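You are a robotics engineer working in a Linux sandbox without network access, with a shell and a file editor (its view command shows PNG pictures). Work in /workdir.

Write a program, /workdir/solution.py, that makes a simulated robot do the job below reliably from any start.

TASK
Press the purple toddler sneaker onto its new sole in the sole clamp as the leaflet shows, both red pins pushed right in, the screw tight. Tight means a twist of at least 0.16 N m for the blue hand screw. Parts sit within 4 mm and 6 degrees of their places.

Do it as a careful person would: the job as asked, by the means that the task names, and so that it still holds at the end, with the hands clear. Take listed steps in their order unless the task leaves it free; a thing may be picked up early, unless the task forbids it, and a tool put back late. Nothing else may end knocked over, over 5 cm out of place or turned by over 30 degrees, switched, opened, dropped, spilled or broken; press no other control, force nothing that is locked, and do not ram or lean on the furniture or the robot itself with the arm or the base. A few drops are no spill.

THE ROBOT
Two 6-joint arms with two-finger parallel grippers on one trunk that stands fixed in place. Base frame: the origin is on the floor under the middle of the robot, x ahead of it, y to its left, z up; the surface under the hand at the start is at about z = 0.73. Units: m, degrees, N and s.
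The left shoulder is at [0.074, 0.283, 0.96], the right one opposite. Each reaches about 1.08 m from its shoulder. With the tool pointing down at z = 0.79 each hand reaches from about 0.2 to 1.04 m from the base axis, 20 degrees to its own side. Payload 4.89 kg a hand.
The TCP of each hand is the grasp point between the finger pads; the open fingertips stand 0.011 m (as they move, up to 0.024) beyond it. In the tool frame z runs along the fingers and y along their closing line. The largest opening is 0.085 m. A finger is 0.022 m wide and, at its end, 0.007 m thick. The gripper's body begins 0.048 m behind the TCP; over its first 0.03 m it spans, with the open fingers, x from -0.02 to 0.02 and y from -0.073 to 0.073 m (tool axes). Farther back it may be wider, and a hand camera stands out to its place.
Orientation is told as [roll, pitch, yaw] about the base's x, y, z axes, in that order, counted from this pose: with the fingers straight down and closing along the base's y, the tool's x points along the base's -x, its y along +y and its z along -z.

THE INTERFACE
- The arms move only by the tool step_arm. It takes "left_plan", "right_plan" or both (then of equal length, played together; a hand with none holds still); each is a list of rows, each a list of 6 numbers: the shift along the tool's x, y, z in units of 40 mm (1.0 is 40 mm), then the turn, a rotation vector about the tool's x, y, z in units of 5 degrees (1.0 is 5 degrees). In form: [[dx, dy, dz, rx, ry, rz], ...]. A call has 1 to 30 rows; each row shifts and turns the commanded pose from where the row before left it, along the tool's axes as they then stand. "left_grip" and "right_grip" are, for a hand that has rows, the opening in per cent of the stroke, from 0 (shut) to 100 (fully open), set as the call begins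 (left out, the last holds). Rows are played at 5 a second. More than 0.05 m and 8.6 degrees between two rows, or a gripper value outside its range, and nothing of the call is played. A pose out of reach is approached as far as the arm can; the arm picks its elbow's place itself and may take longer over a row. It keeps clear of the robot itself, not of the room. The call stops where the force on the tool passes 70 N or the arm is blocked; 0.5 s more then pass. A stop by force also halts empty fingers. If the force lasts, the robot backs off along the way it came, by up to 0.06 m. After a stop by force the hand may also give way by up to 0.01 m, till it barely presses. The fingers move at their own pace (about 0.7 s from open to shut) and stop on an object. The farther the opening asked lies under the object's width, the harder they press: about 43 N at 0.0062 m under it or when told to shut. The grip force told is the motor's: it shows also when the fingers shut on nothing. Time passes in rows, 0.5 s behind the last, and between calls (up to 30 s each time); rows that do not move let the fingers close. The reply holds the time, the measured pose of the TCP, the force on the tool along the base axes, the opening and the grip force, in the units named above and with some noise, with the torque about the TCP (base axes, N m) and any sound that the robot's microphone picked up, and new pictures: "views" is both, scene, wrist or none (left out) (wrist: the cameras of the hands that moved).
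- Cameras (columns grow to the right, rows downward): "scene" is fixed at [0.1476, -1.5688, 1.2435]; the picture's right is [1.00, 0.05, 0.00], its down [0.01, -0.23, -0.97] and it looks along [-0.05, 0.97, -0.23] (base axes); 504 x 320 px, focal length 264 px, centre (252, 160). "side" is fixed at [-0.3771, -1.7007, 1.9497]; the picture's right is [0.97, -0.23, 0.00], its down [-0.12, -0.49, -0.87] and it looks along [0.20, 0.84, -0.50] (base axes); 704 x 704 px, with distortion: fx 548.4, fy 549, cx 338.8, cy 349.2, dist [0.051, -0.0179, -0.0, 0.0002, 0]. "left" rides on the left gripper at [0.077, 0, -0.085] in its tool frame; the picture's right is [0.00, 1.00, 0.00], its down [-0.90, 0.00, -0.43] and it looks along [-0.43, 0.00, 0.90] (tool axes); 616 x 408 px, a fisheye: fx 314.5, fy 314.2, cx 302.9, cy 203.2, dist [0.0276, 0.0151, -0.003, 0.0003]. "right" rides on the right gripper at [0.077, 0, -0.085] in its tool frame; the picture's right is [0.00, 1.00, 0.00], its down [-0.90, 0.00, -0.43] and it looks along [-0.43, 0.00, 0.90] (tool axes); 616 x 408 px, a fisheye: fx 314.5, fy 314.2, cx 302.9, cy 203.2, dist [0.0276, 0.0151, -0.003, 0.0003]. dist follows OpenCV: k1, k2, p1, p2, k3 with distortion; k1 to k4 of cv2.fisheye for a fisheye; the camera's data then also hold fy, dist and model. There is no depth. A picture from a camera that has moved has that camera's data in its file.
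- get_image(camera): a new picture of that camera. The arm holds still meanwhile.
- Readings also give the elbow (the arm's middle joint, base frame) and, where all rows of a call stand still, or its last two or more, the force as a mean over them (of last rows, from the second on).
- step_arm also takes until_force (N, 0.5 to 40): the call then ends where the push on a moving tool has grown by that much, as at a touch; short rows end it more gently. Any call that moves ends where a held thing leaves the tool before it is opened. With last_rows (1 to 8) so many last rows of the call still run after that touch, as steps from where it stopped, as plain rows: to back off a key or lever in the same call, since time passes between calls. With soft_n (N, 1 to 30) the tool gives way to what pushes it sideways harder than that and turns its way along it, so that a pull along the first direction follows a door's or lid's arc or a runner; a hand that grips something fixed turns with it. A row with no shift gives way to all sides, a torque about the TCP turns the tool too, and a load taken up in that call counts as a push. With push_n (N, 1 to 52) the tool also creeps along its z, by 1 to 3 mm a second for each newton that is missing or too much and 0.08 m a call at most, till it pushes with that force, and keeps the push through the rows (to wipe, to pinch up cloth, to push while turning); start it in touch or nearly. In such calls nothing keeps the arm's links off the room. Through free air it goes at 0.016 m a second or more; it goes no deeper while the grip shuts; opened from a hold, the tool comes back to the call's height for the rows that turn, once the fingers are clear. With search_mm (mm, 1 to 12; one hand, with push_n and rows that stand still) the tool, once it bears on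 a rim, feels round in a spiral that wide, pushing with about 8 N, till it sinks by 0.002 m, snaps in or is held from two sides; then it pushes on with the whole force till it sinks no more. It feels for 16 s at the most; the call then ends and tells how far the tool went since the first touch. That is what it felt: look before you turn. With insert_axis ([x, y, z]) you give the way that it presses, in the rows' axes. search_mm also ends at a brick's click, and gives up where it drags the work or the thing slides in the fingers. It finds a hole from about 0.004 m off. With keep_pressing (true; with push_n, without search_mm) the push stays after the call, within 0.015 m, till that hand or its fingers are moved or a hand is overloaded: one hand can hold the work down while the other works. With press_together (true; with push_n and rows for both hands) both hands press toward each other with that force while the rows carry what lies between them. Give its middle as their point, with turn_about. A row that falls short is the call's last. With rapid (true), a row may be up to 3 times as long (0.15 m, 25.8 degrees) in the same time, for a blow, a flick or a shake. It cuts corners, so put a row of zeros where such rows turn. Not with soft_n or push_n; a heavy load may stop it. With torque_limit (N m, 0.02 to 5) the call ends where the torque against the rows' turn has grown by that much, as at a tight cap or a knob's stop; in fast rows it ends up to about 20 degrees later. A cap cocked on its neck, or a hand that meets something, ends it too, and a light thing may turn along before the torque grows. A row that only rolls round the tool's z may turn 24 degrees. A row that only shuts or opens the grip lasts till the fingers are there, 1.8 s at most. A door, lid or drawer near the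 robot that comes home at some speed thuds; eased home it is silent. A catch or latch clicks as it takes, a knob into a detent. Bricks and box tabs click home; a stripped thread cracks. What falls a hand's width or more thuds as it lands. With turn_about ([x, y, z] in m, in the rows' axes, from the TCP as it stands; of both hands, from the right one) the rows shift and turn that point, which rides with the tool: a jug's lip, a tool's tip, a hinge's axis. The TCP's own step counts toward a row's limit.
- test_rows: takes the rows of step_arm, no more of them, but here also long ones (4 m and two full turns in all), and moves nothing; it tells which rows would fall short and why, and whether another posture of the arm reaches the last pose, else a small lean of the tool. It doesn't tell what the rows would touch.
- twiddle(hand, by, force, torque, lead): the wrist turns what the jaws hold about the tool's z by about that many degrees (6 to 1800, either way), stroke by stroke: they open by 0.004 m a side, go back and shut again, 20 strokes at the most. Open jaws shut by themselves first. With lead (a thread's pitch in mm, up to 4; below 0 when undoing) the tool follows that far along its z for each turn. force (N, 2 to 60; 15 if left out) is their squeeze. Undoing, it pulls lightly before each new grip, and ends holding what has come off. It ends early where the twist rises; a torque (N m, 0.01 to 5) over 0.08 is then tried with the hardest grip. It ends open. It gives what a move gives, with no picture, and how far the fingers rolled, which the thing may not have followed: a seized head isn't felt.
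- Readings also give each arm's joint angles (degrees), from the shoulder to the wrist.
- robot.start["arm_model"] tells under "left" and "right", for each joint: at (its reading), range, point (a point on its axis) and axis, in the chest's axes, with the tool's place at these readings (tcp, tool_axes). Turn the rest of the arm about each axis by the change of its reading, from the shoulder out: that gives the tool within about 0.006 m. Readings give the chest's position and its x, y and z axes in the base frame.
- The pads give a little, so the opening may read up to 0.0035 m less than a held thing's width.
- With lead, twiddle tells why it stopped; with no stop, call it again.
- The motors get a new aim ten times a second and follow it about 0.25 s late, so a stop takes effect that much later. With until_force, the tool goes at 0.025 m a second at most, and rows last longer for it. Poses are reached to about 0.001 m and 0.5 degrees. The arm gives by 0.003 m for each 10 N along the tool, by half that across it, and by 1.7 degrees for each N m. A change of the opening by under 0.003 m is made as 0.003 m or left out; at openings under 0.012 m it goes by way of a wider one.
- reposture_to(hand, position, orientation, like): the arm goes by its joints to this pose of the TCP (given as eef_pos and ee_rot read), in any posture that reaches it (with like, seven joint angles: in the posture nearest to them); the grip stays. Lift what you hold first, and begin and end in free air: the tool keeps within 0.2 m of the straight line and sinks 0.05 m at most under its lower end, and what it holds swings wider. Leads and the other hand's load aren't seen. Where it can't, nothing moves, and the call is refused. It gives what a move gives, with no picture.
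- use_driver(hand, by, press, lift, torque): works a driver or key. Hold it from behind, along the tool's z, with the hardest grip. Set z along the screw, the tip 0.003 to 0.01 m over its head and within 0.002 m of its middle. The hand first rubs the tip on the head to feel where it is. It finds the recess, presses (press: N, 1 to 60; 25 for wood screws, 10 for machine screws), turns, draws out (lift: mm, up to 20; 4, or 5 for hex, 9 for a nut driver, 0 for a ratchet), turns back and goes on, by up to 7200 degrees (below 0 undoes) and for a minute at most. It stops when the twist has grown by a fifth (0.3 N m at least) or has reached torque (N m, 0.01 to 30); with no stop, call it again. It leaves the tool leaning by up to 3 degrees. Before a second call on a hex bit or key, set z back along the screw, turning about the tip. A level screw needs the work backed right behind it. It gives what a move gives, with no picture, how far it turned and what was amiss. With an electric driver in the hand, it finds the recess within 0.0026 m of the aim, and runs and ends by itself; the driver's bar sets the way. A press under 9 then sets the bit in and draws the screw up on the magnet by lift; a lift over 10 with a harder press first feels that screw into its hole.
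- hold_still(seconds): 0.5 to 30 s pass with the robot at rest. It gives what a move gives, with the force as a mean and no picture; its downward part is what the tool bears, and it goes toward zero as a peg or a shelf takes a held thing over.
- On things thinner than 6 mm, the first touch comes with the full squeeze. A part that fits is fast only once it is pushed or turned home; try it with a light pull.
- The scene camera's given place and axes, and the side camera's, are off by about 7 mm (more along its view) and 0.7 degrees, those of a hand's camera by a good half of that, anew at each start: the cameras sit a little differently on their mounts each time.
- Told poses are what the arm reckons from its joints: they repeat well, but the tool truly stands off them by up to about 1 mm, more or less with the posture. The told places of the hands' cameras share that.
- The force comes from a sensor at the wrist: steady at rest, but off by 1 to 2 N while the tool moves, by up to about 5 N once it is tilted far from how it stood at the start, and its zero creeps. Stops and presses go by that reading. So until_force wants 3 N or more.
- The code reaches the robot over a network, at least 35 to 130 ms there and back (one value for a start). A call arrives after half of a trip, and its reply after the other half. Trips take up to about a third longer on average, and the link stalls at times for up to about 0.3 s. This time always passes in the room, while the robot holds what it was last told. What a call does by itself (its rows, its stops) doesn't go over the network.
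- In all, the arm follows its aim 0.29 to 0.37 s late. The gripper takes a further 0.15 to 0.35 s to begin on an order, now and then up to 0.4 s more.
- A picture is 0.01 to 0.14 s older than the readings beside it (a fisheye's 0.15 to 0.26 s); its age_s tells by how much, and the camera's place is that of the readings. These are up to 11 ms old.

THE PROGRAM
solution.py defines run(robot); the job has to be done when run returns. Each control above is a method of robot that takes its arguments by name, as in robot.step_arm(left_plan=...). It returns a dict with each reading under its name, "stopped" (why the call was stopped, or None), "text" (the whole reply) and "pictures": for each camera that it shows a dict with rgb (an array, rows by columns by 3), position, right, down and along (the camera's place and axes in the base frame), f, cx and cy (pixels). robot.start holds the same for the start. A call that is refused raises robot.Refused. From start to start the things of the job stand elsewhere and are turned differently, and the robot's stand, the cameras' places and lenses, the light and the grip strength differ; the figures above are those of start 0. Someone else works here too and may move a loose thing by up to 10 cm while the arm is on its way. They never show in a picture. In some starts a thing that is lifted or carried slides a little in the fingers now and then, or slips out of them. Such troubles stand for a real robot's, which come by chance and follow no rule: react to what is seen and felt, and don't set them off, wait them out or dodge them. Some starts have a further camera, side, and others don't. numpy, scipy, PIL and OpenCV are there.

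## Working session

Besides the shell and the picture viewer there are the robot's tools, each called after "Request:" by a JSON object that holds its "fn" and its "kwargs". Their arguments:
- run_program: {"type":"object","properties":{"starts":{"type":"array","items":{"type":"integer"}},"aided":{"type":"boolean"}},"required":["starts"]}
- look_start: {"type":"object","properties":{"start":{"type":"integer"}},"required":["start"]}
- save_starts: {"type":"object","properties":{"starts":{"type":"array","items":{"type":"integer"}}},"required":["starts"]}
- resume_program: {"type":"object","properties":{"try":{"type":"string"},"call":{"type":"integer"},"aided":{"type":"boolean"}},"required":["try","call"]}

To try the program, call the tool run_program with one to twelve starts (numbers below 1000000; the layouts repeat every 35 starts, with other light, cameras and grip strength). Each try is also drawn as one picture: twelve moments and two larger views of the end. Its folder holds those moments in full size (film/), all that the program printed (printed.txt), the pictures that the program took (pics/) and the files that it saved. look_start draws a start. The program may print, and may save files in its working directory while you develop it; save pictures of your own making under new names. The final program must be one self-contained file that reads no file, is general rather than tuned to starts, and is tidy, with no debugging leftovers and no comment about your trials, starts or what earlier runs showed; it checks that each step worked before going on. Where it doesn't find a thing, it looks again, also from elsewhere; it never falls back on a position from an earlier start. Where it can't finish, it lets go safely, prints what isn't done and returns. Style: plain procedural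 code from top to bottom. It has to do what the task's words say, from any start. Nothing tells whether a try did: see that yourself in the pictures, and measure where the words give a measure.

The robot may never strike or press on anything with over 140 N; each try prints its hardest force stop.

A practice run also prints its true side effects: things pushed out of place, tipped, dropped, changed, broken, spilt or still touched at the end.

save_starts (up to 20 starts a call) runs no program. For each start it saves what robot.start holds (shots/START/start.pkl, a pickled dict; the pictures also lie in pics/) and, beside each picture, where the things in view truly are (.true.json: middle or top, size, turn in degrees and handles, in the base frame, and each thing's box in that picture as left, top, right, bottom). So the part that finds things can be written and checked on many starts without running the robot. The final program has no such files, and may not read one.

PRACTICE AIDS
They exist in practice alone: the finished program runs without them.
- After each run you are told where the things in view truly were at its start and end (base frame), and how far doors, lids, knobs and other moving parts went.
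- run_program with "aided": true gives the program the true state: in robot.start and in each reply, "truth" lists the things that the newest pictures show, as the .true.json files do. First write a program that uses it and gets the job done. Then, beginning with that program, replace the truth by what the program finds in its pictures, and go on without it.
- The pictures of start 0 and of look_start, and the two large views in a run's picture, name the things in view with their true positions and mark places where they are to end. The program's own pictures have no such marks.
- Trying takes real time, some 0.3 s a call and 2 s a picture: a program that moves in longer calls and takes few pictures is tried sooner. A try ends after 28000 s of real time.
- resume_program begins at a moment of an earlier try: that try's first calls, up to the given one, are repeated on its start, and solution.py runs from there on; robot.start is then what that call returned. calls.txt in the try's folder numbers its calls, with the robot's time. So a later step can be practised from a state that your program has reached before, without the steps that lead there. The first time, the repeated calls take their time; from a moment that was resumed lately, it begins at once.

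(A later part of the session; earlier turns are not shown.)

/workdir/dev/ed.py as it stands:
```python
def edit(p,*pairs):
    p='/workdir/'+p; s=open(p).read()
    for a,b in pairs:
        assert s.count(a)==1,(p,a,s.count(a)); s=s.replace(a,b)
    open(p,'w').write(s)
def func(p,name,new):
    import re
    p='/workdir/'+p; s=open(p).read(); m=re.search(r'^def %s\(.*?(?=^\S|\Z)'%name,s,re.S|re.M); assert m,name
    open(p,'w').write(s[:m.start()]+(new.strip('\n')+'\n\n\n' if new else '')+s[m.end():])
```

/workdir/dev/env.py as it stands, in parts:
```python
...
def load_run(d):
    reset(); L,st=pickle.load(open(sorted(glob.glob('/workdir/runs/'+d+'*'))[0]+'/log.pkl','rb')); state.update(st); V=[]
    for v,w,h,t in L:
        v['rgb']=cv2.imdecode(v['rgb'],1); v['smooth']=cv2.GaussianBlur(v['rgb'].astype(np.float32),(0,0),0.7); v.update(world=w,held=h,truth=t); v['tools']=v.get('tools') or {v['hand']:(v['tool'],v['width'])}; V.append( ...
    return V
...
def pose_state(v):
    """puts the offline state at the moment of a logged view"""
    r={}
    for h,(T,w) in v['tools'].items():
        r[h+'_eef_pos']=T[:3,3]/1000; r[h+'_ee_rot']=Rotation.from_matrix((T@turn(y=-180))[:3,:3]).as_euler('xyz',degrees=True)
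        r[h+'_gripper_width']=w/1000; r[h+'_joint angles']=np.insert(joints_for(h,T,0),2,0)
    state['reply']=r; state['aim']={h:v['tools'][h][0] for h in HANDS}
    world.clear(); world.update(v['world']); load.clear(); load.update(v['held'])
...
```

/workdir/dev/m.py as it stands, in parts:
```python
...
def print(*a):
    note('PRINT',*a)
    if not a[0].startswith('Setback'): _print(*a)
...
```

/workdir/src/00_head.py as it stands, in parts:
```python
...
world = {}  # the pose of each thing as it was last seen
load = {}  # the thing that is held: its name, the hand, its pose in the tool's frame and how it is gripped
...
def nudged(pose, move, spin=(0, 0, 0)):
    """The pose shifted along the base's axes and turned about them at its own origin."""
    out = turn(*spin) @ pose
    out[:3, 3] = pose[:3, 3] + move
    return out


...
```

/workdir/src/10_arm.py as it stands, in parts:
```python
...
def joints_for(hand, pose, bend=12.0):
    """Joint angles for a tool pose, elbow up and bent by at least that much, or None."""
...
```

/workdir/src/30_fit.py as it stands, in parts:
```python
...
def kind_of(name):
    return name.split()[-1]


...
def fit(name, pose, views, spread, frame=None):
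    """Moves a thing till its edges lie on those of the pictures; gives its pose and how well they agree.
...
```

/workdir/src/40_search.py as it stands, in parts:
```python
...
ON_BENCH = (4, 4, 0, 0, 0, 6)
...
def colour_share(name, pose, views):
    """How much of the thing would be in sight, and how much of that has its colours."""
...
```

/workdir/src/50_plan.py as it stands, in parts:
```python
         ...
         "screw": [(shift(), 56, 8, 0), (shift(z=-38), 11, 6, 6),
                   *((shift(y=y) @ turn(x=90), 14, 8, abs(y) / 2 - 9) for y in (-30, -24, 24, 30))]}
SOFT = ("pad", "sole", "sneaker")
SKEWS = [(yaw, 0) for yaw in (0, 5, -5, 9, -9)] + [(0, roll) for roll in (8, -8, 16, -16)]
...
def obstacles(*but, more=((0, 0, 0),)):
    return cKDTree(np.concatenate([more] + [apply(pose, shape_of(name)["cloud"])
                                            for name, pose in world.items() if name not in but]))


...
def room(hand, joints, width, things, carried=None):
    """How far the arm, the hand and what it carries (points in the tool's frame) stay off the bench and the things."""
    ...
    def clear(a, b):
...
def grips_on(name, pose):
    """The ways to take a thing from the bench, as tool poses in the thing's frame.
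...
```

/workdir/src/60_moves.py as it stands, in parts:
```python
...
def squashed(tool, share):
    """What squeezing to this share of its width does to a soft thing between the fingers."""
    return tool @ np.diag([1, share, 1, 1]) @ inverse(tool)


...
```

```bash
cd /workdir && cat > /tmp/t.py <<'E'
exec(open('/workdir/dev/env.py').read())
import re,collections
R=collections.defaultdict(list); rng=np.random.default_rng(0)
for d in sorted(glob.glob('/workdir/runs/019*')+glob.glob('/workdir/runs/020*'))[int(sys.argv[1])::2]:
    V=load_run(d.split('/')[-1]); seen=set()
    for l in open(d+'/notes.txt'):
        m=re.match(r'\[c\d+ v(\d+)\] pick (.*?) (left|right) ([\d.]+)',l)
        if not m or float(m[4])<0.03 or m[2] in seen: continue
        i,name=int(m[1]),m[2]; seen.add(name)
        for k,tag in((i,'hover'),(i+1,'take')):
            v=V[k]
            if tag=='take' and not v['held']: continue
            world.clear(); world.update(v['world']); P=world[name]
            if tag=='take' and name in SOFT: T,w=v['tools'][v['hand']]; P=squashed(T,w/v['held']['width'])@P
            p,a=fit(name,P,[v],ON_BENCH); R[kind_of(name),tag,'true'].append((a,colour_share(name,p,[v])[1],d[-10:],k))
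            if tag=='hover':
              for _ in range(6):
                an=rng.uniform(0,6.3); r=rng.uniform(35,70); q,a=fit(name,nudged(P,(r*np.cos(an),r*np.sin(an),0)),[v],ON_BENCH)
                s,c=colour_share(name,q,[v])
                if s>0.6: R[kind_of(name),tag,'false'].append((a,c,d,k))
pickle.dump(dict(R),open('/tmp/R%s.pkl'%sys.argv[1],'wb'))
E
export OMP_NUM_THREADS=1 OPENBLAS_NUM_THREADS=1; python /tmp/t.py 0 & python /tmp/t.py 1; wait; python - <<'E'
import pickle,numpy as np
np.set_printoptions(precision=2,suppress=True,linewidth=200)
A,B=[pickle.load(open('/tmp/R%d.pkl'%i,'rb')) for i in(0,1)]
for k in sorted(A):
    x=np.array([r[:2] for r in A[k]+B.get(k,[])]); s=x[:,0]*x[:,1]
    if k[2]=='true': print(k,len(x),'agree',np.sort(x[:,0])[:4],'col',np.sort(x[:,1])[:4],'score',np.sort(s)[:4])
    else: print(k,len(x),'agree',np.percentile(x[:,0],[50,90,100]),'score',np.percentile(s,[50,90,100]))
E
```

```text
('beam', 'hover', 'false') 33 agree [0.24 0.45 0.48] score [0.01 0.32 0.38]
('beam', 'hover', 'true') 9 agree [0.55 0.62 0.62 0.63] col [0.86 0.87 0.87 0.88] score [0.48 0.54 0.56 0.56]
('beam', 'take', 'true') 9 agree [0.46 0.55 0.56 0.64] col [0.74 0.87 0.87 0.87] score [0.34 0.48 0.51 0.56]
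('block', 'hover', 'false') 63 agree [0.07 0.13 0.18] score [0.   0.06 0.1 ]
('block', 'hover', 'true') 12 agree [0.39 0.43 0.45 0.46] col [0.11 0.53 0.71 0.89] score [0.05 0.29 0.33 0.35]
('block', 'take', 'true') 11 agree [0.32 0.35 0.36 0.36] col [0.61 0.66 0.7  0.87] score [0.24 0.25 0.25 0.28]
('pad', 'hover', 'false') 72 agree [0.06 0.11 0.19] score [0.01 0.06 0.11]
('pad', 'hover', 'true') 12 agree [0.36 0.41 0.42 0.44] col [0.89 0.9  0.9  0.91] score [0.34 0.37 0.37 0.39]
('pad', 'take', 'true') 12 agree [0.05 0.24 0.31 0.32] col [0.45 0.9  0.92 0.92] score [0.02 0.23 0.28 0.3 ]
('pin', 'hover', 'false') 73 agree [0.06 0.14 0.23] score [0.   0.   0.02]
('pin', 'hover', 'true') 18 agree [0.38 0.42 0.47 0.49] col [0.9  0.91 0.91 0.91] score [0.36 0.38 0.44 0.45]
('pin', 'take', 'true') 18 agree [0.01 0.32 0.37 0.37] col [0.01 0.88 0.89 0.89] score [0.   0.29 0.34 0.34]
('screw', 'hover', 'false') 31 agree [0.07 0.1  0.13] score [0.   0.01 0.02]
('screw', 'hover', 'true') 9 agree [0.42 0.44 0.45 0.46] col [0.79 0.8  0.81 0.84] score [0.35 0.37 0.37 0.38]
('screw', 'take', 'true') 9 agree [0.24 0.34 0.36 0.38] col [0.6  0.79 0.8  0.8 ] score [0.14 0.28 0.31 0.31]
('sneaker', 'hover', 'false') 52 agree [0.11 0.14 0.16] score [0.01 0.06 0.09]
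('sneaker', 'hover', 'true') 12 agree [0.34 0.36 0.38 0.39] col [0.73 0.74 0.74 0.76] score [0.25 0.28 0.3  0.31]
('sneaker', 'take', 'true') 12 agree [0.22 0.25 0.26 0.27] col [0.65 0.68 0.7  0.73] score [0.14 0.18 0.19 0.2 ]
('sole', 'hover', 'false') 71 agree [0.11 0.17 0.26] score [0.01 0.11 0.19]
('sole', 'hover', 'true') 12 agree [0.54 0.54 0.56 0.58] col [0.53 0.54 0.54 0.6 ] score [0.31 0.32 0.33 0.33]
('sole', 'take', 'true') 12 agree [0.43 0.44 0.46 0.48] col [0.53 0.57 0.76 0.81] score [0.29 0.31 0.35 0.36]
```

```bash
cd /workdir && python - <<'E'
exec(open('dev/ed.py').read())
edit('src/50_plan.py',('abs(y) / 2 - 9) for y in (-30, -24, 24, 30))','3) for y in (-24, -19, 19, 24))'))
E
cat > /tmp/t.py <<'E'
exec(open('/workdir/dev/env.py').read())
V=load_run('020_start6'); pose_state(V[93]); P=world['screw']; print(P, world['leaflet'])
o=obstacles('screw'); ev=obstacles()
NARROW_SKEWS=[(y,r) for y in (-28,-22,-18,-9,0,9,18,22,28) for r in (-24,-16,-8,0,8,16,24)]; SKEWS=NARROW_SKEWS
for g in grips_on('screw',P):
    T=P@g['take']; j=joints_for('right',T,6)
    if j is not None:
        w=g['width']+12+g['play']; r=room('right',j,w,o)
        if r>-3: print(g['width'],g['grip'][:3,3],T[:3,2],T[:3,1],j[[2,5]],'%.1f %.1f'%(r,room('right',j,w,ev)),'%.1f'%g['cost'],g['play'])
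E
python /tmp/t.py
```

```text
[[   0.04    0.94    0.35 1080.27]
 [   0.11   -0.35    0.93 -215.09]
 [   0.99    0.     -0.12  738.71]
 [   0.      0.      0.      1.  ]] [[   0.06    1.      0.   1149.89]
 [  -1.      0.06    0.     38.39]
 [   0.      0.      1.    729.91]
 [   0.      0.      0.      1.  ]]
56 [ 12.75   0.   -15.19] [ 0.51  0.45 -0.73] [ 0.66 -0.75  0.  ] [ 22.15 144.21] 10.4 10.4 9.8 9.5
56 [ 12.75   0.   -15.19] [ 0.46  0.5  -0.73] [ 0.74 -0.68  0.  ] [ 14.9 137.5] 9.7 9.4 8.3 6.5
56 [ 12.75  -0.   -15.19] [ 0.51  0.45 -0.73] [-0.66  0.75  0.  ] [ 22.15 -35.79] 10.4 10.4 9.8 9.5
56 [ 12.75  -0.   -15.19] [ 0.46  0.5  -0.73] [-0.74  0.68  0.  ] [ 14.9 -42.5] 9.7 9.4 8.3 6.5
56 [ 11.01   0.   -19.07] [ 0.6   0.53 -0.6 ] [ 0.66 -0.75  0.  ] [ 28.73 147.97] -0.2 -0.2 10.5 9.5
56 [ 11.01   0.   -19.07] [ 0.54  0.59 -0.6 ] [ 0.74 -0.68  0.  ] [ 23.08 141.32] 2.9 2.9 9.0 6.5
56 [ 11.01   0.   -19.07] [ 0.5   0.63 -0.6 ] [ 0.78 -0.62  0.  ] [ 17.74 136.51] 7.7 7.7 8.0 4.5
11 [ 20.17   0.   -45.34] [ 0.49 -0.07 -0.87] [ 0.59 -0.71  0.39] [ 22.2  138.24] 1.9 0.0 22.0 9.5
11 [ 20.04   0.   -45.3 ] [ 0.49 -0.04 -0.87] [ 0.66 -0.64  0.4 ] [ 22.95 132.12] 2.2 0.0 20.5 6.5
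11 [ 19.95   0.   -45.26] [ 0.48 -0.02 -0.88] [ 0.71 -0.58  0.4 ] [ 23.17 128.04] 2.4 0.0 19.4 4.5
11 [ 19.69   0.   -45.17] [ 0.47  0.03 -0.88] [ 0.79 -0.46  0.41] [ 22.85 118.86] 3.1 0.3 17.1 0.0
11 [ 19.37   0.   -45.05] [ 0.45  0.07 -0.89] [ 0.86 -0.32  0.41] [ 21.4  109.66] 3.1 2.1 14.7 0.0
11 [ 19.01   0.   -44.92] [ 0.43  0.11 -0.9 ] [ 0.9  -0.17  0.41] [ 18.65 100.41] 3.2 1.1 16.9 0.0
11 [ 18.61   0.   -44.77] [ 0.4   0.15 -0.91] [ 0.92 -0.02  0.4 ] [13.98 91.11] 2.6 0.0 19.0 4.5
11 [ 18.42   0.   -44.7 ] [ 0.39  0.16 -0.91] [0.92 0.05 0.4 ] [10.75 86.97] 2.5 0.1 19.9 6.5
11 [ 20.17  -0.   -45.34] [ 0.49 -0.07 -0.87] [-0.59  0.71 -0.39] [ 22.2  -41.76] 1.9 0.0 22.0 9.5
11 [ 20.04  -0.   -45.3 ] [ 0.49 -0.04 -0.87] [-0.66  0.64 -0.4 ] [ 22.95 -47.88] 2.2 0.0 20.5 6.5
11 [ 19.95  -0.   -45.26] [ 0.48 -0.02 -0.88] [-0.71  0.58 -0.4 ] [ 23.17 -51.96] 2.4 0.0 19.4 4.5
11 [ 19.69  -0.   -45.17] [ 0.47  0.03 -0.88] [-0.79  0.46 -0.41] [ 22.85 -61.14] 3.1 0.3 17.1 0.0
11 [ 19.37  -0.   -45.05] [ 0.45  0.07 -0.89] [-0.86  0.32 -0.41] [ 21.4  -70.34] 3.1 2.1 14.7 0.0
11 [ 19.01  -0.   -44.92] [ 0.43  0.11 -0.9 ] [-0.9   0.17 -0.41] [ 18.65 -79.59] 3.2 1.1 16.9 0.0
11 [ 18.61  -0.   -44.77] [ 0.4   0.15 -0.91] [-0.92  0.02 -0.4 ] [ 13.98 -88.89] 2.6 0.0 19.0 4.5
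11 [ 18.42  -0.   -44.7 ] [ 0.39  0.16 -0.91] [-0.92 -0.05 -0.4 ] [ 10.75 -93.03] 2.5 0.1 19.9 6.5
11 [ 16.06   0.   -47.27] [ 0.4   0.19 -0.9 ] [ 0.65 -0.74  0.13] [ 14.41 138.46] 5.9 0.2 15.7 9.5
11 [ 18.09   0.   -48.44] [ 0.5   0.12 -0.86] [ 0.63 -0.73  0.26] [ 28.71 137.58] 3.7 0.2 19.2 9.5
11 [ 20.11   0.   -49.61] [ 0.59  0.05 -0.8 ] [ 0.59 -0.71  0.39] [ 36.62 136.25] 1.5 0.5 22.6 9.5
11 [ 16.03   0.   -47.26] [ 0.37  0.22 -0.9 ] [ 0.73 -0.67  0.14] [  8.6  132.15] 5.9 0.0 14.2 6.5
11 [ 18.03   0.   -48.41] [ 0.48  0.16 -0.86] [ 0.7  -0.66  0.27] [ 27.23 131.42] 3.9 0.0 17.6 6.5
11 [ 20.     0.   -49.55] [ 0.58  0.09 -0.81] [ 0.66 -0.64  0.4 ] [ 36.2  130.25] 1.8 0.2 21.1 6.5
11 [ 17.98   0.   -48.38] [ 0.46  0.18 -0.87] [ 0.75 -0.61  0.27] [ 25.84 127.27] 4.0 0.0 16.6 4.5
11 [ 19.91   0.   -49.49] [ 0.56  0.12 -0.82] [ 0.71 -0.58  0.4 ] [ 35.65 126.22] 2.0 0.4 20.0 4.5
11 [ 17.84   0.   -48.3 ] [ 0.42  0.23 -0.88] [ 0.84 -0.48  0.27] [ 21.23 117.83] 4.3 0.5 14.3 0.0
11 [ 19.67   0.   -49.36] [ 0.53  0.18 -0.83] [ 0.79 -0.46  0.41] [ 33.57 117.03] 2.7 1.2 17.7 0.0
11 [ 17.68   0.   -48.21] [ 0.37  0.28 -0.88] [ 0.9  -0.34  0.28] [ 12.91 108.23] 4.4 2.1 12.0 0.0
11 [ 19.38   0.   -49.19] [ 0.49  0.24 -0.84] [ 0.86 -0.32  0.41] [ 30.19 107.65] 2.8 2.8 15.3 0.0
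11 [ 19.05   0.   -49.  ] [ 0.44  0.28 -0.85] [ 0.9  -0.17  0.41] [25.11 98.1 ] 2.9 2.7 17.4 0.0
11 [ 18.68   0.   -48.78] [ 0.39  0.32 -0.87] [ 0.92 -0.02  0.4 ] [17.12 88.39] 2.4 1.5 19.6 4.5
11 [ 18.5    0.   -48.68] [ 0.36  0.33 -0.87] [0.92 0.05 0.4 ] [11.27 84.05] 2.2 1.4 20.5 6.5
11 [ 20.11  -0.   -49.61] [ 0.59  0.05 -0.8 ] [-0.59  0.71 -0.39] [ 36.62 -43.75] 1.5 0.5 22.6 9.5
11 [ 18.09  -0.   -48.44] [ 0.5   0.12 -0.86] [-0.63  0.73 -0.26] [ 28.71 -42.42] 3.7 0.2 19.2 9.5
11 [ 16.06  -0.   -47.27] [ 0.4   0.19 -0.9 ] [-0.65  0.74 -0.13] [ 14.41 -41.54] 5.9 0.2 15.7 9.5
11 [ 20.    -0.   -49.55] [ 0.58  0.09 -0.81] [-0.66  0.64 -0.4 ] [ 36.2  -49.75] 1.8 0.2 21.1 6.5
11 [ 18.03  -0.   -48.41] [ 0.48  0.16 -0.86] [-0.7   0.66 -0.27] [ 27.23 -48.58] 3.9 0.0 17.6 6.5
11 [ 16.03  -0.   -47.26] [ 0.37  0.22 -0.9 ] [-0.73  0.67 -0.14] [  8.6  -47.85] 5.9 0.0 14.2 6.5
11 [ 19.91  -0.   -49.49] [ 0.56  0.12 -0.82] [-0.71  0.58 -0.4 ] [ 35.65 -53.78] 2.0 0.4 20.0 4.5
11 [ 17.98  -0.   -48.38] [ 0.46  0.18 -0.87] [-0.75  0.61 -0.27] [ 25.84 -52.73] 4.0 0.0 16.6 4.5
11 [ 19.67  -0.   -49.36] [ 0.53  0.18 -0.83] [-0.79  0.46 -0.41] [ 33.57 -62.97] 2.7 1.2 17.7 0.0
11 [ 17.84  -0.   -48.3 ] [ 0.42  0.23 -0.88] [-0.84  0.48 -0.27] [ 21.23 -62.17] 4.3 0.5 14.3 0.0
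11 [ 19.38  -0.   -49.19] [ 0.49  0.24 -0.84] [-0.86  0.32 -0.41] [ 30.19 -72.35] 2.8 2.8 15.3 0.0
11 [ 17.68  -0.   -48.21] [ 0.37  0.28 -0.88] [-0.9   0.34 -0.28] [ 12.91 -71.77] 4.4 2.1 12.0 0.0
11 [ 19.05  -0.   -49.  ] [ 0.44  0.28 -0.85] [-0.9   0.17 -0.41] [ 25.11 -81.9 ] 2.9 2.7 17.4 0.0
11 [ 18.68  -0.   -48.78] [ 0.39  0.32 -0.87] [-0.92  0.02 -0.4 ] [ 17.12 -91.61] 2.4 1.5 19.6 4.5
11 [ 18.5   -0.   -48.68] [ 0.36  0.33 -0.87] [-0.92 -0.05 -0.4 ] [ 11.27 -95.95] 2.2 1.4 20.5 6.5
11 [ 14.09   0.   -49.83] [ 0.41  0.36 -0.84] [ 0.66 -0.75  0.  ] [ 20.45 139.77] 8.4 0.3 13.0 9.5
11 [ 15.28   0.   -50.82] [ 0.5   0.3  -0.81] [ 0.65 -0.74  0.13] [ 31.59 138.69] 5.3 1.0 16.2 9.5
11 [ 17.25   0.   -52.47] [ 0.59  0.23 -0.77] [ 0.63 -0.73  0.26] [ 38.98 137.2 ] 3.1 1.7 19.7 9.5
11 [ 19.25   0.   -54.15] [ 0.68  0.17 -0.71] [ 0.59 -0.71  0.39] [ 44.08 135.31] 0.8 0.8 23.2 9.5
11 [ 14.09   0.   -49.83] [ 0.37  0.4  -0.84] [ 0.74 -0.68  0.  ] [ 13.15 133.1 ] 8.1 0.1 11.5 6.5
11 [ 15.26   0.   -50.81] [ 0.47  0.34 -0.82] [ 0.73 -0.67  0.14] [ 28.34 132.28] 5.3 0.5 14.7 6.5
11 [ 17.2    0.   -52.43] [ 0.56  0.28 -0.78] [ 0.7  -0.66  0.27] [ 37.1  131.04] 3.3 1.0 18.2 6.5
11 [ 19.13   0.   -54.05] [ 0.65  0.23 -0.72] [ 0.66 -0.64  0.4 ] [ 43.06 129.42] 1.2 1.2 21.7 6.5
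11 [ 15.25   0.   -50.8 ] [ 0.44  0.37 -0.82] [ 0.77 -0.62  0.14] [ 25.5 127.9] 5.3 0.1 13.7 4.5
11 [ 17.15   0.   -52.39] [ 0.54  0.31 -0.78] [ 0.75 -0.61  0.27] [ 35.45 126.83] 3.4 0.8 17.2 4.5
11 [ 19.05   0.   -53.98] [ 0.63  0.26 -0.73] [ 0.71 -0.58  0.4 ] [ 42.06 125.39] 1.5 1.5 20.7 4.5
11 [ 15.21   0.   -50.76] [ 0.37  0.42 -0.82] [ 0.86 -0.49  0.14] [ 15.53 117.75] 5.4 1.0 11.4 0.0
11 [ 17.03   0.   -52.29] [ 0.48  0.38 -0.79] [ 0.84 -0.48  0.27] [ 30.35 117.05] 3.8 2.1 14.9 0.0
11 [ 18.81   0.   -53.79] [ 0.57  0.33 -0.75] [ 0.79 -0.46  0.41] [ 38.85 116.  ] 2.2 2.2 18.3 0.0
11 [ 16.88   0.   -52.17] [ 0.41  0.43 -0.81] [ 0.9  -0.34  0.28] [ 22.31 106.86] 3.9 3.9 12.5 0.0
11 [ 18.54   0.   -53.55] [ 0.51  0.39 -0.77] [ 0.86 -0.32  0.41] [ 34.06 106.16] 2.3 2.3 15.9 0.0
11 [ 18.22   0.   -53.29] [ 0.44  0.44 -0.78] [ 0.9  -0.17  0.41] [27.  95.9] 2.4 2.4 18.0 0.0
11 [ 17.88   0.   -53.  ] [ 0.36  0.48 -0.8 ] [ 0.92 -0.02  0.4 ] [14.96 85.37] 2.0 2.0 20.1 4.5
11 [ 19.25  -0.   -54.15] [ 0.68  0.17 -0.71] [-0.59  0.71 -0.39] [ 44.08 -44.69] 0.8 0.8 23.2 9.5
11 [ 17.25  -0.   -52.47] [ 0.59  0.23 -0.77] [-0.63  0.73 -0.26] [ 38.98 -42.8 ] 3.1 1.7 19.7 9.5
11 [ 15.28  -0.   -50.82] [ 0.5   0.3  -0.81] [-0.65  0.74 -0.13] [ 31.59 -41.31] 5.3 1.0 16.2 9.5
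11 [ 14.09  -0.   -49.83] [ 0.41  0.36 -0.84] [-0.66  0.75  0.  ] [ 20.45 -40.23] 8.4 0.3 13.0 9.5
11 [ 19.13  -0.   -54.05] [ 0.65  0.23 -0.72] [-0.66  0.64 -0.4 ] [ 43.06 -50.58] 1.2 1.2 21.7 6.5
11 [ 17.2   -0.   -52.43] [ 0.56  0.28 -0.78] [-0.7   0.66 -0.27] [ 37.1  -48.96] 3.3 1.0 18.2 6.5
11 [ 15.26  -0.   -50.81] [ 0.47  0.34 -0.82] [-0.73  0.67 -0.14] [ 28.34 -47.72] 5.3 0.5 14.7 6.5
11 [ 14.09  -0.   -49.83] [ 0.37  0.4  -0.84] [-0.74  0.68  0.  ] [ 13.15 -46.9 ] 8.1 0.1 11.5 6.5
11 [ 19.05  -0.   -53.98] [ 0.63  0.26 -0.73] [-0.71  0.58 -0.4 ] [ 42.06 -54.61] 1.5 1.5 20.7 4.5
11 [ 17.15  -0.   -52.39] [ 0.54  0.31 -0.78] [-0.75  0.61 -0.27] [ 35.45 -53.17] 3.4 0.8 17.2 4.5
11 [ 15.25  -0.   -50.8 ] [ 0.44  0.37 -0.82] [-0.77  0.62 -0.14] [ 25.5 -52.1] 5.3 0.1 13.7 4.5
11 [ 18.81  -0.   -53.79] [ 0.57  0.33 -0.75] [-0.79  0.46 -0.41] [ 38.85 -64.  ] 2.2 2.2 18.3 0.0
11 [ 17.03  -0.   -52.29] [ 0.48  0.38 -0.79] [-0.84  0.48 -0.27] [ 30.35 -62.95] 3.8 2.1 14.9 0.0
11 [ 15.21  -0.   -50.76] [ 0.37  0.42 -0.82] [-0.86  0.49 -0.14] [ 15.53 -62.25] 5.4 1.0 11.4 0.0
11 [ 18.54  -0.   -53.55] [ 0.51  0.39 -0.77] [-0.86  0.32 -0.41] [ 34.06 -73.84] 2.3 2.3 15.9 0.0
11 [ 16.88  -0.   -52.17] [ 0.41  0.43 -0.81] [-0.9   0.34 -0.28] [ 22.31 -73.14] 3.9 3.9 12.5 0.0
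11 [ 18.22  -0.   -53.29] [ 0.44  0.44 -0.78] [-0.9   0.17 -0.41] [ 27.  -84.1] 2.4 2.4 18.0 0.0
11 [ 17.88  -0.   -53.  ] [ 0.36  0.48 -0.8 ] [-0.92  0.02 -0.4 ] [ 14.96 -94.63] 2.0 2.0 20.1 4.5
11 [ 14.7    0.   -55.52] [ 0.34  0.57 -0.75] [ 0.63 -0.73 -0.26] [  9.5  144.19] 2.9 1.7 19.8 9.5
11 [ 13.36   0.   -53.92] [ 0.43  0.51 -0.75] [ 0.65 -0.74 -0.13] [ 24.51 143.26] 4.8 1.1 16.5 9.5
11 [ 11.83   0.   -52.09] [ 0.51  0.45 -0.73] [ 0.66 -0.75  0.  ] [ 32.21 141.97] 6.7 0.8 13.0 9.5
11 [ 13.7    0.   -54.33] [ 0.59  0.4  -0.7 ] [ 0.65 -0.74  0.13] [ 38.92 140.16] 4.5 1.3 16.6 9.5
11 [ 15.61   0.   -56.6 ] [ 0.67  0.34 -0.66] [ 0.63 -0.73  0.26] [ 43.84 138.03] 2.3 2.0 20.3 9.5
11 [ 13.42   0.   -54.  ] [ 0.37  0.56 -0.74] [ 0.73 -0.67 -0.14] [ 16.29 136.02] 4.8 2.1 15.0 6.5
11 [ 11.83   0.   -52.09] [ 0.46  0.5  -0.73] [ 0.74 -0.68  0.  ] [ 27.46 135.12] 6.5 0.1 11.5 6.5
11 [ 13.69   0.   -54.32] [ 0.55  0.45 -0.71] [ 0.73 -0.67  0.14] [ 35.72 133.66] 4.5 1.3 15.1 6.5
11 [ 15.56   0.   -56.55] [ 0.63  0.4  -0.67] [ 0.7  -0.66  0.27] [ 41.59 131.88] 2.5 2.5 18.8 6.5
11 [ 11.83   0.   -52.09] [ 0.42  0.53 -0.73] [ 0.78 -0.62  0.  ] [ 23.21 130.34] 6.4 0.1 10.5 4.5
11 [ 13.68   0.   -54.31] [ 0.51  0.48 -0.71] [ 0.77 -0.62  0.14] [ 33.02 129.11] 4.6 1.5 14.1 4.5
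11 [ 15.52   0.   -56.5 ] [ 0.6   0.44 -0.67] [ 0.75 -0.61  0.27] [ 39.69 127.57] 2.7 2.7 17.8 4.5
11 [ 13.65   0.   -54.27] [ 0.43  0.55 -0.72] [ 0.86 -0.49  0.14] [ 24.45 118.25] 4.7 2.7 11.9 0.0
11 [ 15.41   0.   -56.37] [ 0.52  0.51 -0.69] [ 0.84 -0.48  0.27] [ 33.96 117.23] 3.1 3.1 15.4 0.0
11 [ 15.27   0.   -56.2 ] [ 0.43  0.57 -0.7 ] [ 0.9  -0.34  0.28] [ 25.13 106.04] 3.2 3.2 13.1 0.0
11 [ 15.61  -0.   -56.6 ] [ 0.67  0.34 -0.66] [-0.63  0.73 -0.26] [ 43.84 -41.97] 2.3 2.0 20.3 9.5
11 [ 13.7   -0.   -54.33] [ 0.59  0.4  -0.7 ] [-0.65  0.74 -0.13] [ 38.92 -39.84] 4.5 1.3 16.6 9.5
11 [ 11.83  -0.   -52.09] [ 0.51  0.45 -0.73] [-0.66  0.75  0.  ] [ 32.21 -38.03] 6.7 0.8 13.0 9.5
11 [ 13.36  -0.   -53.92] [ 0.43  0.51 -0.75] [-0.65  0.74  0.13] [ 24.51 -36.74] 4.8 1.1 16.5 9.5
11 [ 14.7   -0.   -55.52] [ 0.34  0.57 -0.75] [-0.63  0.73  0.26] [  9.5  -35.81] 2.9 1.7 19.8 9.5
11 [ 15.56  -0.   -56.55] [ 0.63  0.4  -0.67] [-0.7   0.66 -0.27] [ 41.59 -48.12] 2.5 2.5 18.8 6.5
11 [ 13.69  -0.   -54.32] [ 0.55  0.45 -0.71] [-0.73  0.67 -0.14] [ 35.72 -46.34] 4.5 1.3 15.1 6.5
11 [ 11.83  -0.   -52.09] [ 0.46  0.5  -0.73] [-0.74  0.68  0.  ] [ 27.46 -44.88] 6.5 0.1 11.5 6.5
11 [ 13.42  -0.   -54.  ] [ 0.37  0.56 -0.74] [-0.73  0.67  0.14] [ 16.29 -43.98] 4.8 2.1 15.0 6.5
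11 [ 15.52  -0.   -56.5 ] [ 0.6   0.44 -0.67] [-0.75  0.61 -0.27] [ 39.69 -52.43] 2.7 2.7 17.8 4.5
11 [ 13.68  -0.   -54.31] [ 0.51  0.48 -0.71] [-0.77  0.62 -0.14] [ 33.02 -50.89] 4.6 1.5 14.1 4.5
11 [ 11.83  -0.   -52.09] [ 0.42  0.53 -0.73] [-0.78  0.62  0.  ] [ 23.21 -49.66] 6.4 0.1 10.5 4.5
11 [ 15.41  -0.   -56.37] [ 0.52  0.51 -0.69] [-0.84  0.48 -0.27] [ 33.96 -62.77] 3.1 3.1 15.4 0.0
11 [ 13.65  -0.   -54.27] [ 0.43  0.55 -0.72] [-0.86  0.49 -0.14] [ 24.45 -61.75] 4.7 2.7 11.9 0.0
11 [ 15.27  -0.   -56.2 ] [ 0.43  0.57 -0.7 ] [-0.9   0.34 -0.28] [ 25.13 -73.96] 3.2 3.2 13.1 0.0
11 [ 12.34   0.   -59.38] [ 0.46  0.62 -0.63] [ 0.63 -0.73 -0.26] [ 27.42 149.74] 2.1 0.7 20.4 9.5
11 [ 11.09   0.   -57.21] [ 0.53  0.58 -0.62] [ 0.65 -0.74 -0.13] [ 32.89 147.92] 4.0 0.8 16.9 9.5
11 [  9.59   0.   -54.6 ] [ 0.6   0.53 -0.6 ] [ 0.66 -0.75  0.  ] [ 36.52 145.81] 5.8 0.1 13.3 9.5
11 [ 11.38   0.   -57.7 ] [ 0.67  0.48 -0.57] [ 0.65 -0.74  0.13] [ 41.   143.19] 3.6 0.0 17.1 9.5
11 [ 12.47   0.   -59.6 ] [ 0.4   0.68 -0.62] [ 0.7  -0.66 -0.27] [ 19.06 141.82] 2.2 1.9 19.0 6.5
11 [ 11.14   0.   -57.3 ] [ 0.47  0.63 -0.62] [ 0.73 -0.67 -0.14] [ 27.11 140.54] 3.9 1.7 15.5 6.5
11 [  9.59   0.   -54.6 ] [ 0.54  0.59 -0.6 ] [ 0.74 -0.68  0.  ] [ 32.12 138.93] 5.6 0.9 11.8 6.5
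11 [ 11.37   0.   -57.7 ] [ 0.61  0.55 -0.57] [ 0.73 -0.67  0.14] [ 37.6  136.72] 3.6 0.3 15.6 6.5
11 [ 12.55   0.   -59.74] [ 0.35  0.71 -0.61] [ 0.75 -0.61 -0.27] [  8.62 136.1 ] 2.3 2.3 18.1 4.5
11 [ 11.18   0.   -57.36] [ 0.42  0.67 -0.61] [ 0.77 -0.62 -0.14] [ 21.87 135.19] 3.9 2.4 14.5 4.5
11 [  9.59   0.   -54.6 ] [ 0.5   0.63 -0.6 ] [ 0.78 -0.62  0.  ] [ 28.41 133.94] 5.5 1.6 10.8 4.5
11 [ 11.36   0.   -57.68] [ 0.57  0.58 -0.58] [ 0.77 -0.62  0.14] [ 34.82 132.03] 3.7 1.1 14.6 4.5
11 [  9.59   0.   -54.6 ] [ 0.39  0.7  -0.6 ] [ 0.87 -0.49 -0.  ] [ 15.14 121.44] 5.3 2.8 8.5 0.0
11 [ 11.34   0.   -57.64] [ 0.47  0.66 -0.59] [ 0.86 -0.49  0.14] [ 26.33 120.24] 3.9 2.9 12.3 0.0
11 [ 11.3    0.   -57.57] [ 0.36  0.72 -0.6 ] [ 0.93 -0.35  0.14] [  8.04 106.78] 3.9 3.9 10.1 0.0
11 [ 12.88   0.   -60.31] [ 0.43  0.69 -0.58] [ 0.9  -0.34  0.28] [ 23.34 105.97] 2.4 2.4 13.8 0.0
11 [ 12.34  -0.   -59.38] [ 0.46  0.62 -0.63] [-0.63  0.73  0.26] [ 27.42 -30.26] 1.4 0.7 20.4 9.5
11 [ 12.47  -0.   -59.6 ] [ 0.4   0.68 -0.62] [-0.7   0.66  0.27] [ 19.06 -38.18] -0.5 -0.5 19.0 6.5
11 [ 12.55  -0.   -59.74] [ 0.35  0.71 -0.61] [-0.75  0.61  0.27] [  8.62 -43.9 ] -1.7 -1.7 18.1 4.5
11 [  8.12   0.   -60.3 ] [ 0.61  0.63 -0.48] [ 0.65 -0.74 -0.13] [ 33.93 154.86] -0.4 -0.4 17.4 9.5
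11 [  8.16   0.   -60.43] [ 0.55  0.69 -0.47] [ 0.73 -0.67 -0.14] [ 28.35 147.82] 2.9 1.3 16.0 6.5
11 [  8.19   0.   -60.5 ] [ 0.5   0.73 -0.47] [ 0.77 -0.62 -0.14] [ 23.67 142.41] 3.0 2.0 15.0 4.5
11 [  6.74   0.   -56.52] [ 0.44  0.78 -0.45] [ 0.87 -0.49 -0.  ] [ 12.3  126.72] 4.4 3.3 8.7 0.0
11 [  8.33   0.   -60.88] [ 0.5   0.75 -0.44] [ 0.86 -0.49  0.14] [ 21.17 124.69] 0.3 0.3 12.9 0.0
14 [ 18.86 -39.82   0.  ] [ 0.66 -0.02 -0.75] [0.04 1.   0.01] [39.4   6.81] -2.0 -2.0 12.9 4.5
14 [ 18.88 -39.84   0.  ] [ 0.66  0.03 -0.75] [-0.03  1.    0.01] [40.7   3.13] 6.6 0.4 13.9 6.5
14 [ 18.9  -39.86   0.  ] [ 0.66  0.09 -0.74] [-0.13  0.99  0.01] [42.06 -2.34] 6.9 0.0 15.4 9.5
14 [ 18.86 -39.82   0.  ] [ 0.66 -0.02 -0.75] [-0.04 -1.   -0.01] [  39.4  -173.19] -2.0 -2.0 12.9 4.5
14 [ 21.87 -36.63   0.  ] [ 0.52 -0.05 -0.86] [0.35 0.93 0.15] [27.02 27.33] 1.0 1.0 11.3 0.0
14 [ 22.07 -36.74   0.  ] [ 0.53  0.03 -0.84] [0.2  0.97 0.15] [31.65 18.37] 5.5 2.2 13.6 0.0
14 [ 19.73 -35.39   0.  ] [ 0.52 -0.01 -0.85] [0.04 1.   0.01] [28.04  7.22] 7.2 0.0 12.3 4.5
14 [ 22.23 -36.84   0.  ] [ 0.54  0.1  -0.83] [0.04 0.99 0.15] [34.44  9.51] 5.4 0.0 15.9 4.5
14 [ 19.75 -35.4    0.  ] [ 0.52  0.02 -0.85] [-0.03  1.    0.01] [29.58  3.24] 7.4 0.0 13.3 6.5
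14 [ 22.29 -36.87   0.  ] [ 0.54  0.14 -0.83] [-0.03  0.99  0.15] [35.18  5.58] 5.4 0.0 17.0 6.5
14 [ 21.33 -36.32   0.  ] [ 0.51 -0.04 -0.86] [-0.13  0.98 -0.12] [26.59 -4.91] 3.5 0.0 12.8 9.5
14 [ 19.77 -35.42   0.  ] [ 0.52  0.08 -0.85] [-0.13  0.99  0.01] [31.2 -2.7] 7.6 0.0 14.8 9.5
14 [ 22.36 -36.91   0.  ] [ 0.54  0.19 -0.82] [-0.13  0.98  0.14] [35.77 -0.34] 5.5 0.0 18.5 9.5
14 [ 21.87 -36.63   0.  ] [ 0.52 -0.05 -0.86] [-0.35 -0.93 -0.15] [  27.02 -152.67] 1.0 1.0 11.3 0.0
14 [ 22.07 -36.74   0.  ] [ 0.53  0.03 -0.84] [-0.2  -0.97 -0.15] [  31.65 -161.63] 5.5 2.2 13.6 0.0
14 [ 22.23 -36.84   0.  ] [ 0.54  0.1  -0.83] [-0.04 -0.99 -0.15] [  34.44 -170.49] 5.4 0.0 15.9 4.5
14 [ 19.73 -35.39   0.  ] [ 0.52 -0.01 -0.85] [-0.04 -1.   -0.01] [  28.04 -172.78] 7.2 0.0 12.3 4.5
14 [ 23.35 -32.5    0.  ] [ 0.39  0.04 -0.92] [0.6  0.74 0.28] [ 7.01 45.92] 4.4 3.5 18.3 4.5
14 [ 23.78 -32.66   0.  ] [ 0.41  0.08 -0.91] [0.48 0.83 0.29] [16.23 36.82] 4.6 3.0 16.2 0.0
14 [ 22.13 -32.05   0.  ] [ 0.38  0.07 -0.92] [0.2  0.97 0.15] [ 7.96 17.44] 6.0 0.4 13.0 0.0
14 [ 22.29 -32.11   0.  ] [ 0.39  0.12 -0.91] [0.04 0.99 0.15] [13.62  8.24] 6.0 0.0 15.3 4.5
14 [ 22.34 -32.13   0.  ] [ 0.39  0.15 -0.91] [-0.03  0.99  0.15] [14.8   4.14] 6.0 0.0 16.3 6.5
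14 [ 22.42 -32.16   0.  ] [ 0.38  0.18 -0.91] [-0.13  0.98  0.14] [15.63 -2.03] 6.1 0.0 17.8 9.5
14 [ 23.35 -32.5    0.  ] [ 0.39  0.04 -0.92] [-0.6  -0.74 -0.28] [   7.01 -134.08] 4.4 3.5 18.3 4.5
14 [ 23.78 -32.66   0.  ] [ 0.41  0.08 -0.91] [-0.48 -0.83 -0.29] [  16.23 -143.18] 4.6 3.0 16.2 0.0
14 [ 22.13 -32.05   0.  ] [ 0.38  0.07 -0.92] [-0.2  -0.97 -0.15] [   7.96 -162.56] 6.0 0.4 13.0 0.0
14 [ 22.29 -32.11   0.  ] [ 0.39  0.12 -0.91] [-0.04 -0.99 -0.15] [  13.62 -171.76] 6.0 0.0 15.3 4.5
14 [ 18.86 -34.82   0.  ] [ 0.66 -0.02 -0.75] [0.04 1.   0.01] [37.64  6.7 ] -1.7 -1.7 12.9 4.5
14 [ 18.88 -34.84   0.  ] [ 0.66  0.03 -0.75] [-0.03  1.    0.01] [38.99  3.02] 6.6 0.0 13.9 6.5
14 [ 18.9  -34.86   0.  ] [ 0.66  0.09 -0.74] [-0.13  0.99  0.01] [40.38 -2.45] 6.9 0.0 15.4 9.5
14 [ 18.86 -34.82   0.  ] [ 0.66 -0.02 -0.75] [-0.04 -1.   -0.01] [  37.64 -173.3 ] -1.7 -1.7 12.9 4.5
14 [ 21.87 -31.63   0.  ] [ 0.52 -0.05 -0.86] [0.35 0.93 0.15] [24.41 27.2 ] 1.8 0.4 11.3 0.0
14 [ 22.07 -31.74   0.  ] [ 0.53  0.03 -0.84] [0.2  0.97 0.15] [29.41 18.25] 5.5 0.0 13.6 0.0
14 [ 19.73 -30.39   0.  ] [ 0.52 -0.01 -0.85] [0.04 1.   0.01] [25.51  7.09] 6.9 0.0 12.3 4.5
14 [ 22.23 -31.84   0.  ] [ 0.54  0.1  -0.83] [0.04 0.99 0.15] [32.36  9.4 ] 5.4 0.0 15.9 4.5
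14 [ 19.75 -30.4    0.  ] [ 0.52  0.02 -0.85] [-0.03  1.    0.01] [27.18  3.12] 7.4 0.0 13.3 6.5
14 [ 22.29 -31.87   0.  ] [ 0.54  0.14 -0.83] [-0.03  0.99  0.15] [33.14  5.47] 5.4 0.0 17.0 6.5
14 [ 21.33 -31.32   0.  ] [ 0.51 -0.04 -0.86] [-0.13  0.98 -0.12] [23.92 -5.04] 4.4 0.0 12.8 9.5
14 [ 19.77 -30.42   0.  ] [ 0.52  0.08 -0.85] [-0.13  0.99  0.01] [28.91 -2.81] 7.5 0.0 14.8 9.5
14 [ 22.36 -31.91   0.  ] [ 0.54  0.19 -0.82] [-0.13  0.98  0.14] [33.75 -0.44] 5.5 0.0 18.5 9.5
14 [ 21.87 -31.63   0.  ] [ 0.52 -0.05 -0.86] [-0.35 -0.93 -0.15] [  24.41 -152.8 ] 1.8 0.4 11.3 0.0
14 [ 22.07 -31.74   0.  ] [ 0.53  0.03 -0.84] [-0.2  -0.97 -0.15] [  29.41 -161.75] 5.5 0.0 13.6 0.0
14 [ 22.23 -31.84   0.  ] [ 0.54  0.1  -0.83] [-0.04 -0.99 -0.15] [  32.36 -170.6 ] 5.4 0.0 15.9 4.5
14 [ 19.73 -30.39   0.  ] [ 0.52 -0.01 -0.85] [-0.04 -1.   -0.01] [  25.51 -172.91] 6.9 0.0 12.3 4.5
14 [ 23.78 -27.66   0.  ] [ 0.41  0.08 -0.91] [0.48 0.83 0.29] [11.22 36.7 ] 4.6 1.7 16.2 0.0
14 [ 22.29 -27.11   0.  ] [ 0.39  0.12 -0.91] [0.04 0.99 0.15] [6.88 8.13] 6.0 0.0 15.3 4.5
14 [ 22.34 -27.13   0.  ] [ 0.39  0.15 -0.91] [-0.03  0.99  0.15] [8.96 4.03] 6.0 0.0 16.3 6.5
14 [ 22.42 -27.16   0.  ] [ 0.38  0.18 -0.91] [-0.13  0.98  0.14] [10.23 -2.14] 6.1 0.0 17.8 9.5
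14 [ 23.78 -27.66   0.  ] [ 0.41  0.08 -0.91] [-0.48 -0.83 -0.29] [  11.22 -143.3 ] 4.6 1.7 16.2 0.0
14 [ 22.29 -27.11   0.  ] [ 0.39  0.12 -0.91] [-0.04 -0.99 -0.15] [   6.88 -171.87] 6.0 0.0 15.3 4.5
14 [18.86  3.18  0.  ] [ 0.66 -0.02 -0.75] [0.04 1.   0.01] [19.68  5.87] 3.5 0.0 12.9 4.5
14 [18.88  3.16  0.  ] [ 0.66  0.03 -0.75] [-0.03  1.    0.01] [21.95  2.22] 6.6 0.0 13.9 6.5
14 [18.9   3.14  0.  ] [ 0.66  0.09 -0.74] [-0.13  0.99  0.01] [24.09 -3.21] 6.9 0.0 15.4 9.5
14 [22.29  6.13  0.  ] [ 0.54  0.14 -0.83] [-0.03  0.99  0.15] [6.25 4.67] 5.4 0.0 17.0 6.5
14 [22.36  6.09  0.  ] [ 0.54  0.19 -0.82] [-0.13  0.98  0.14] [ 8.4  -1.22] 5.5 0.7 18.5 9.5
14 [18.86  8.18  0.  ] [ 0.66 -0.02 -0.75] [0.04 1.   0.01] [15.86  5.76] 0.9 0.0 12.9 4.5
14 [18.88  8.16  0.  ] [ 0.66  0.03 -0.75] [-0.03  1.    0.01] [18.58  2.12] 2.6 0.1 13.9 6.5
14 [18.9   8.14  0.  ] [ 0.66  0.09 -0.74] [-0.13  0.99  0.01] [21.02 -3.31] 6.9 0.0 15.4 9.5
```

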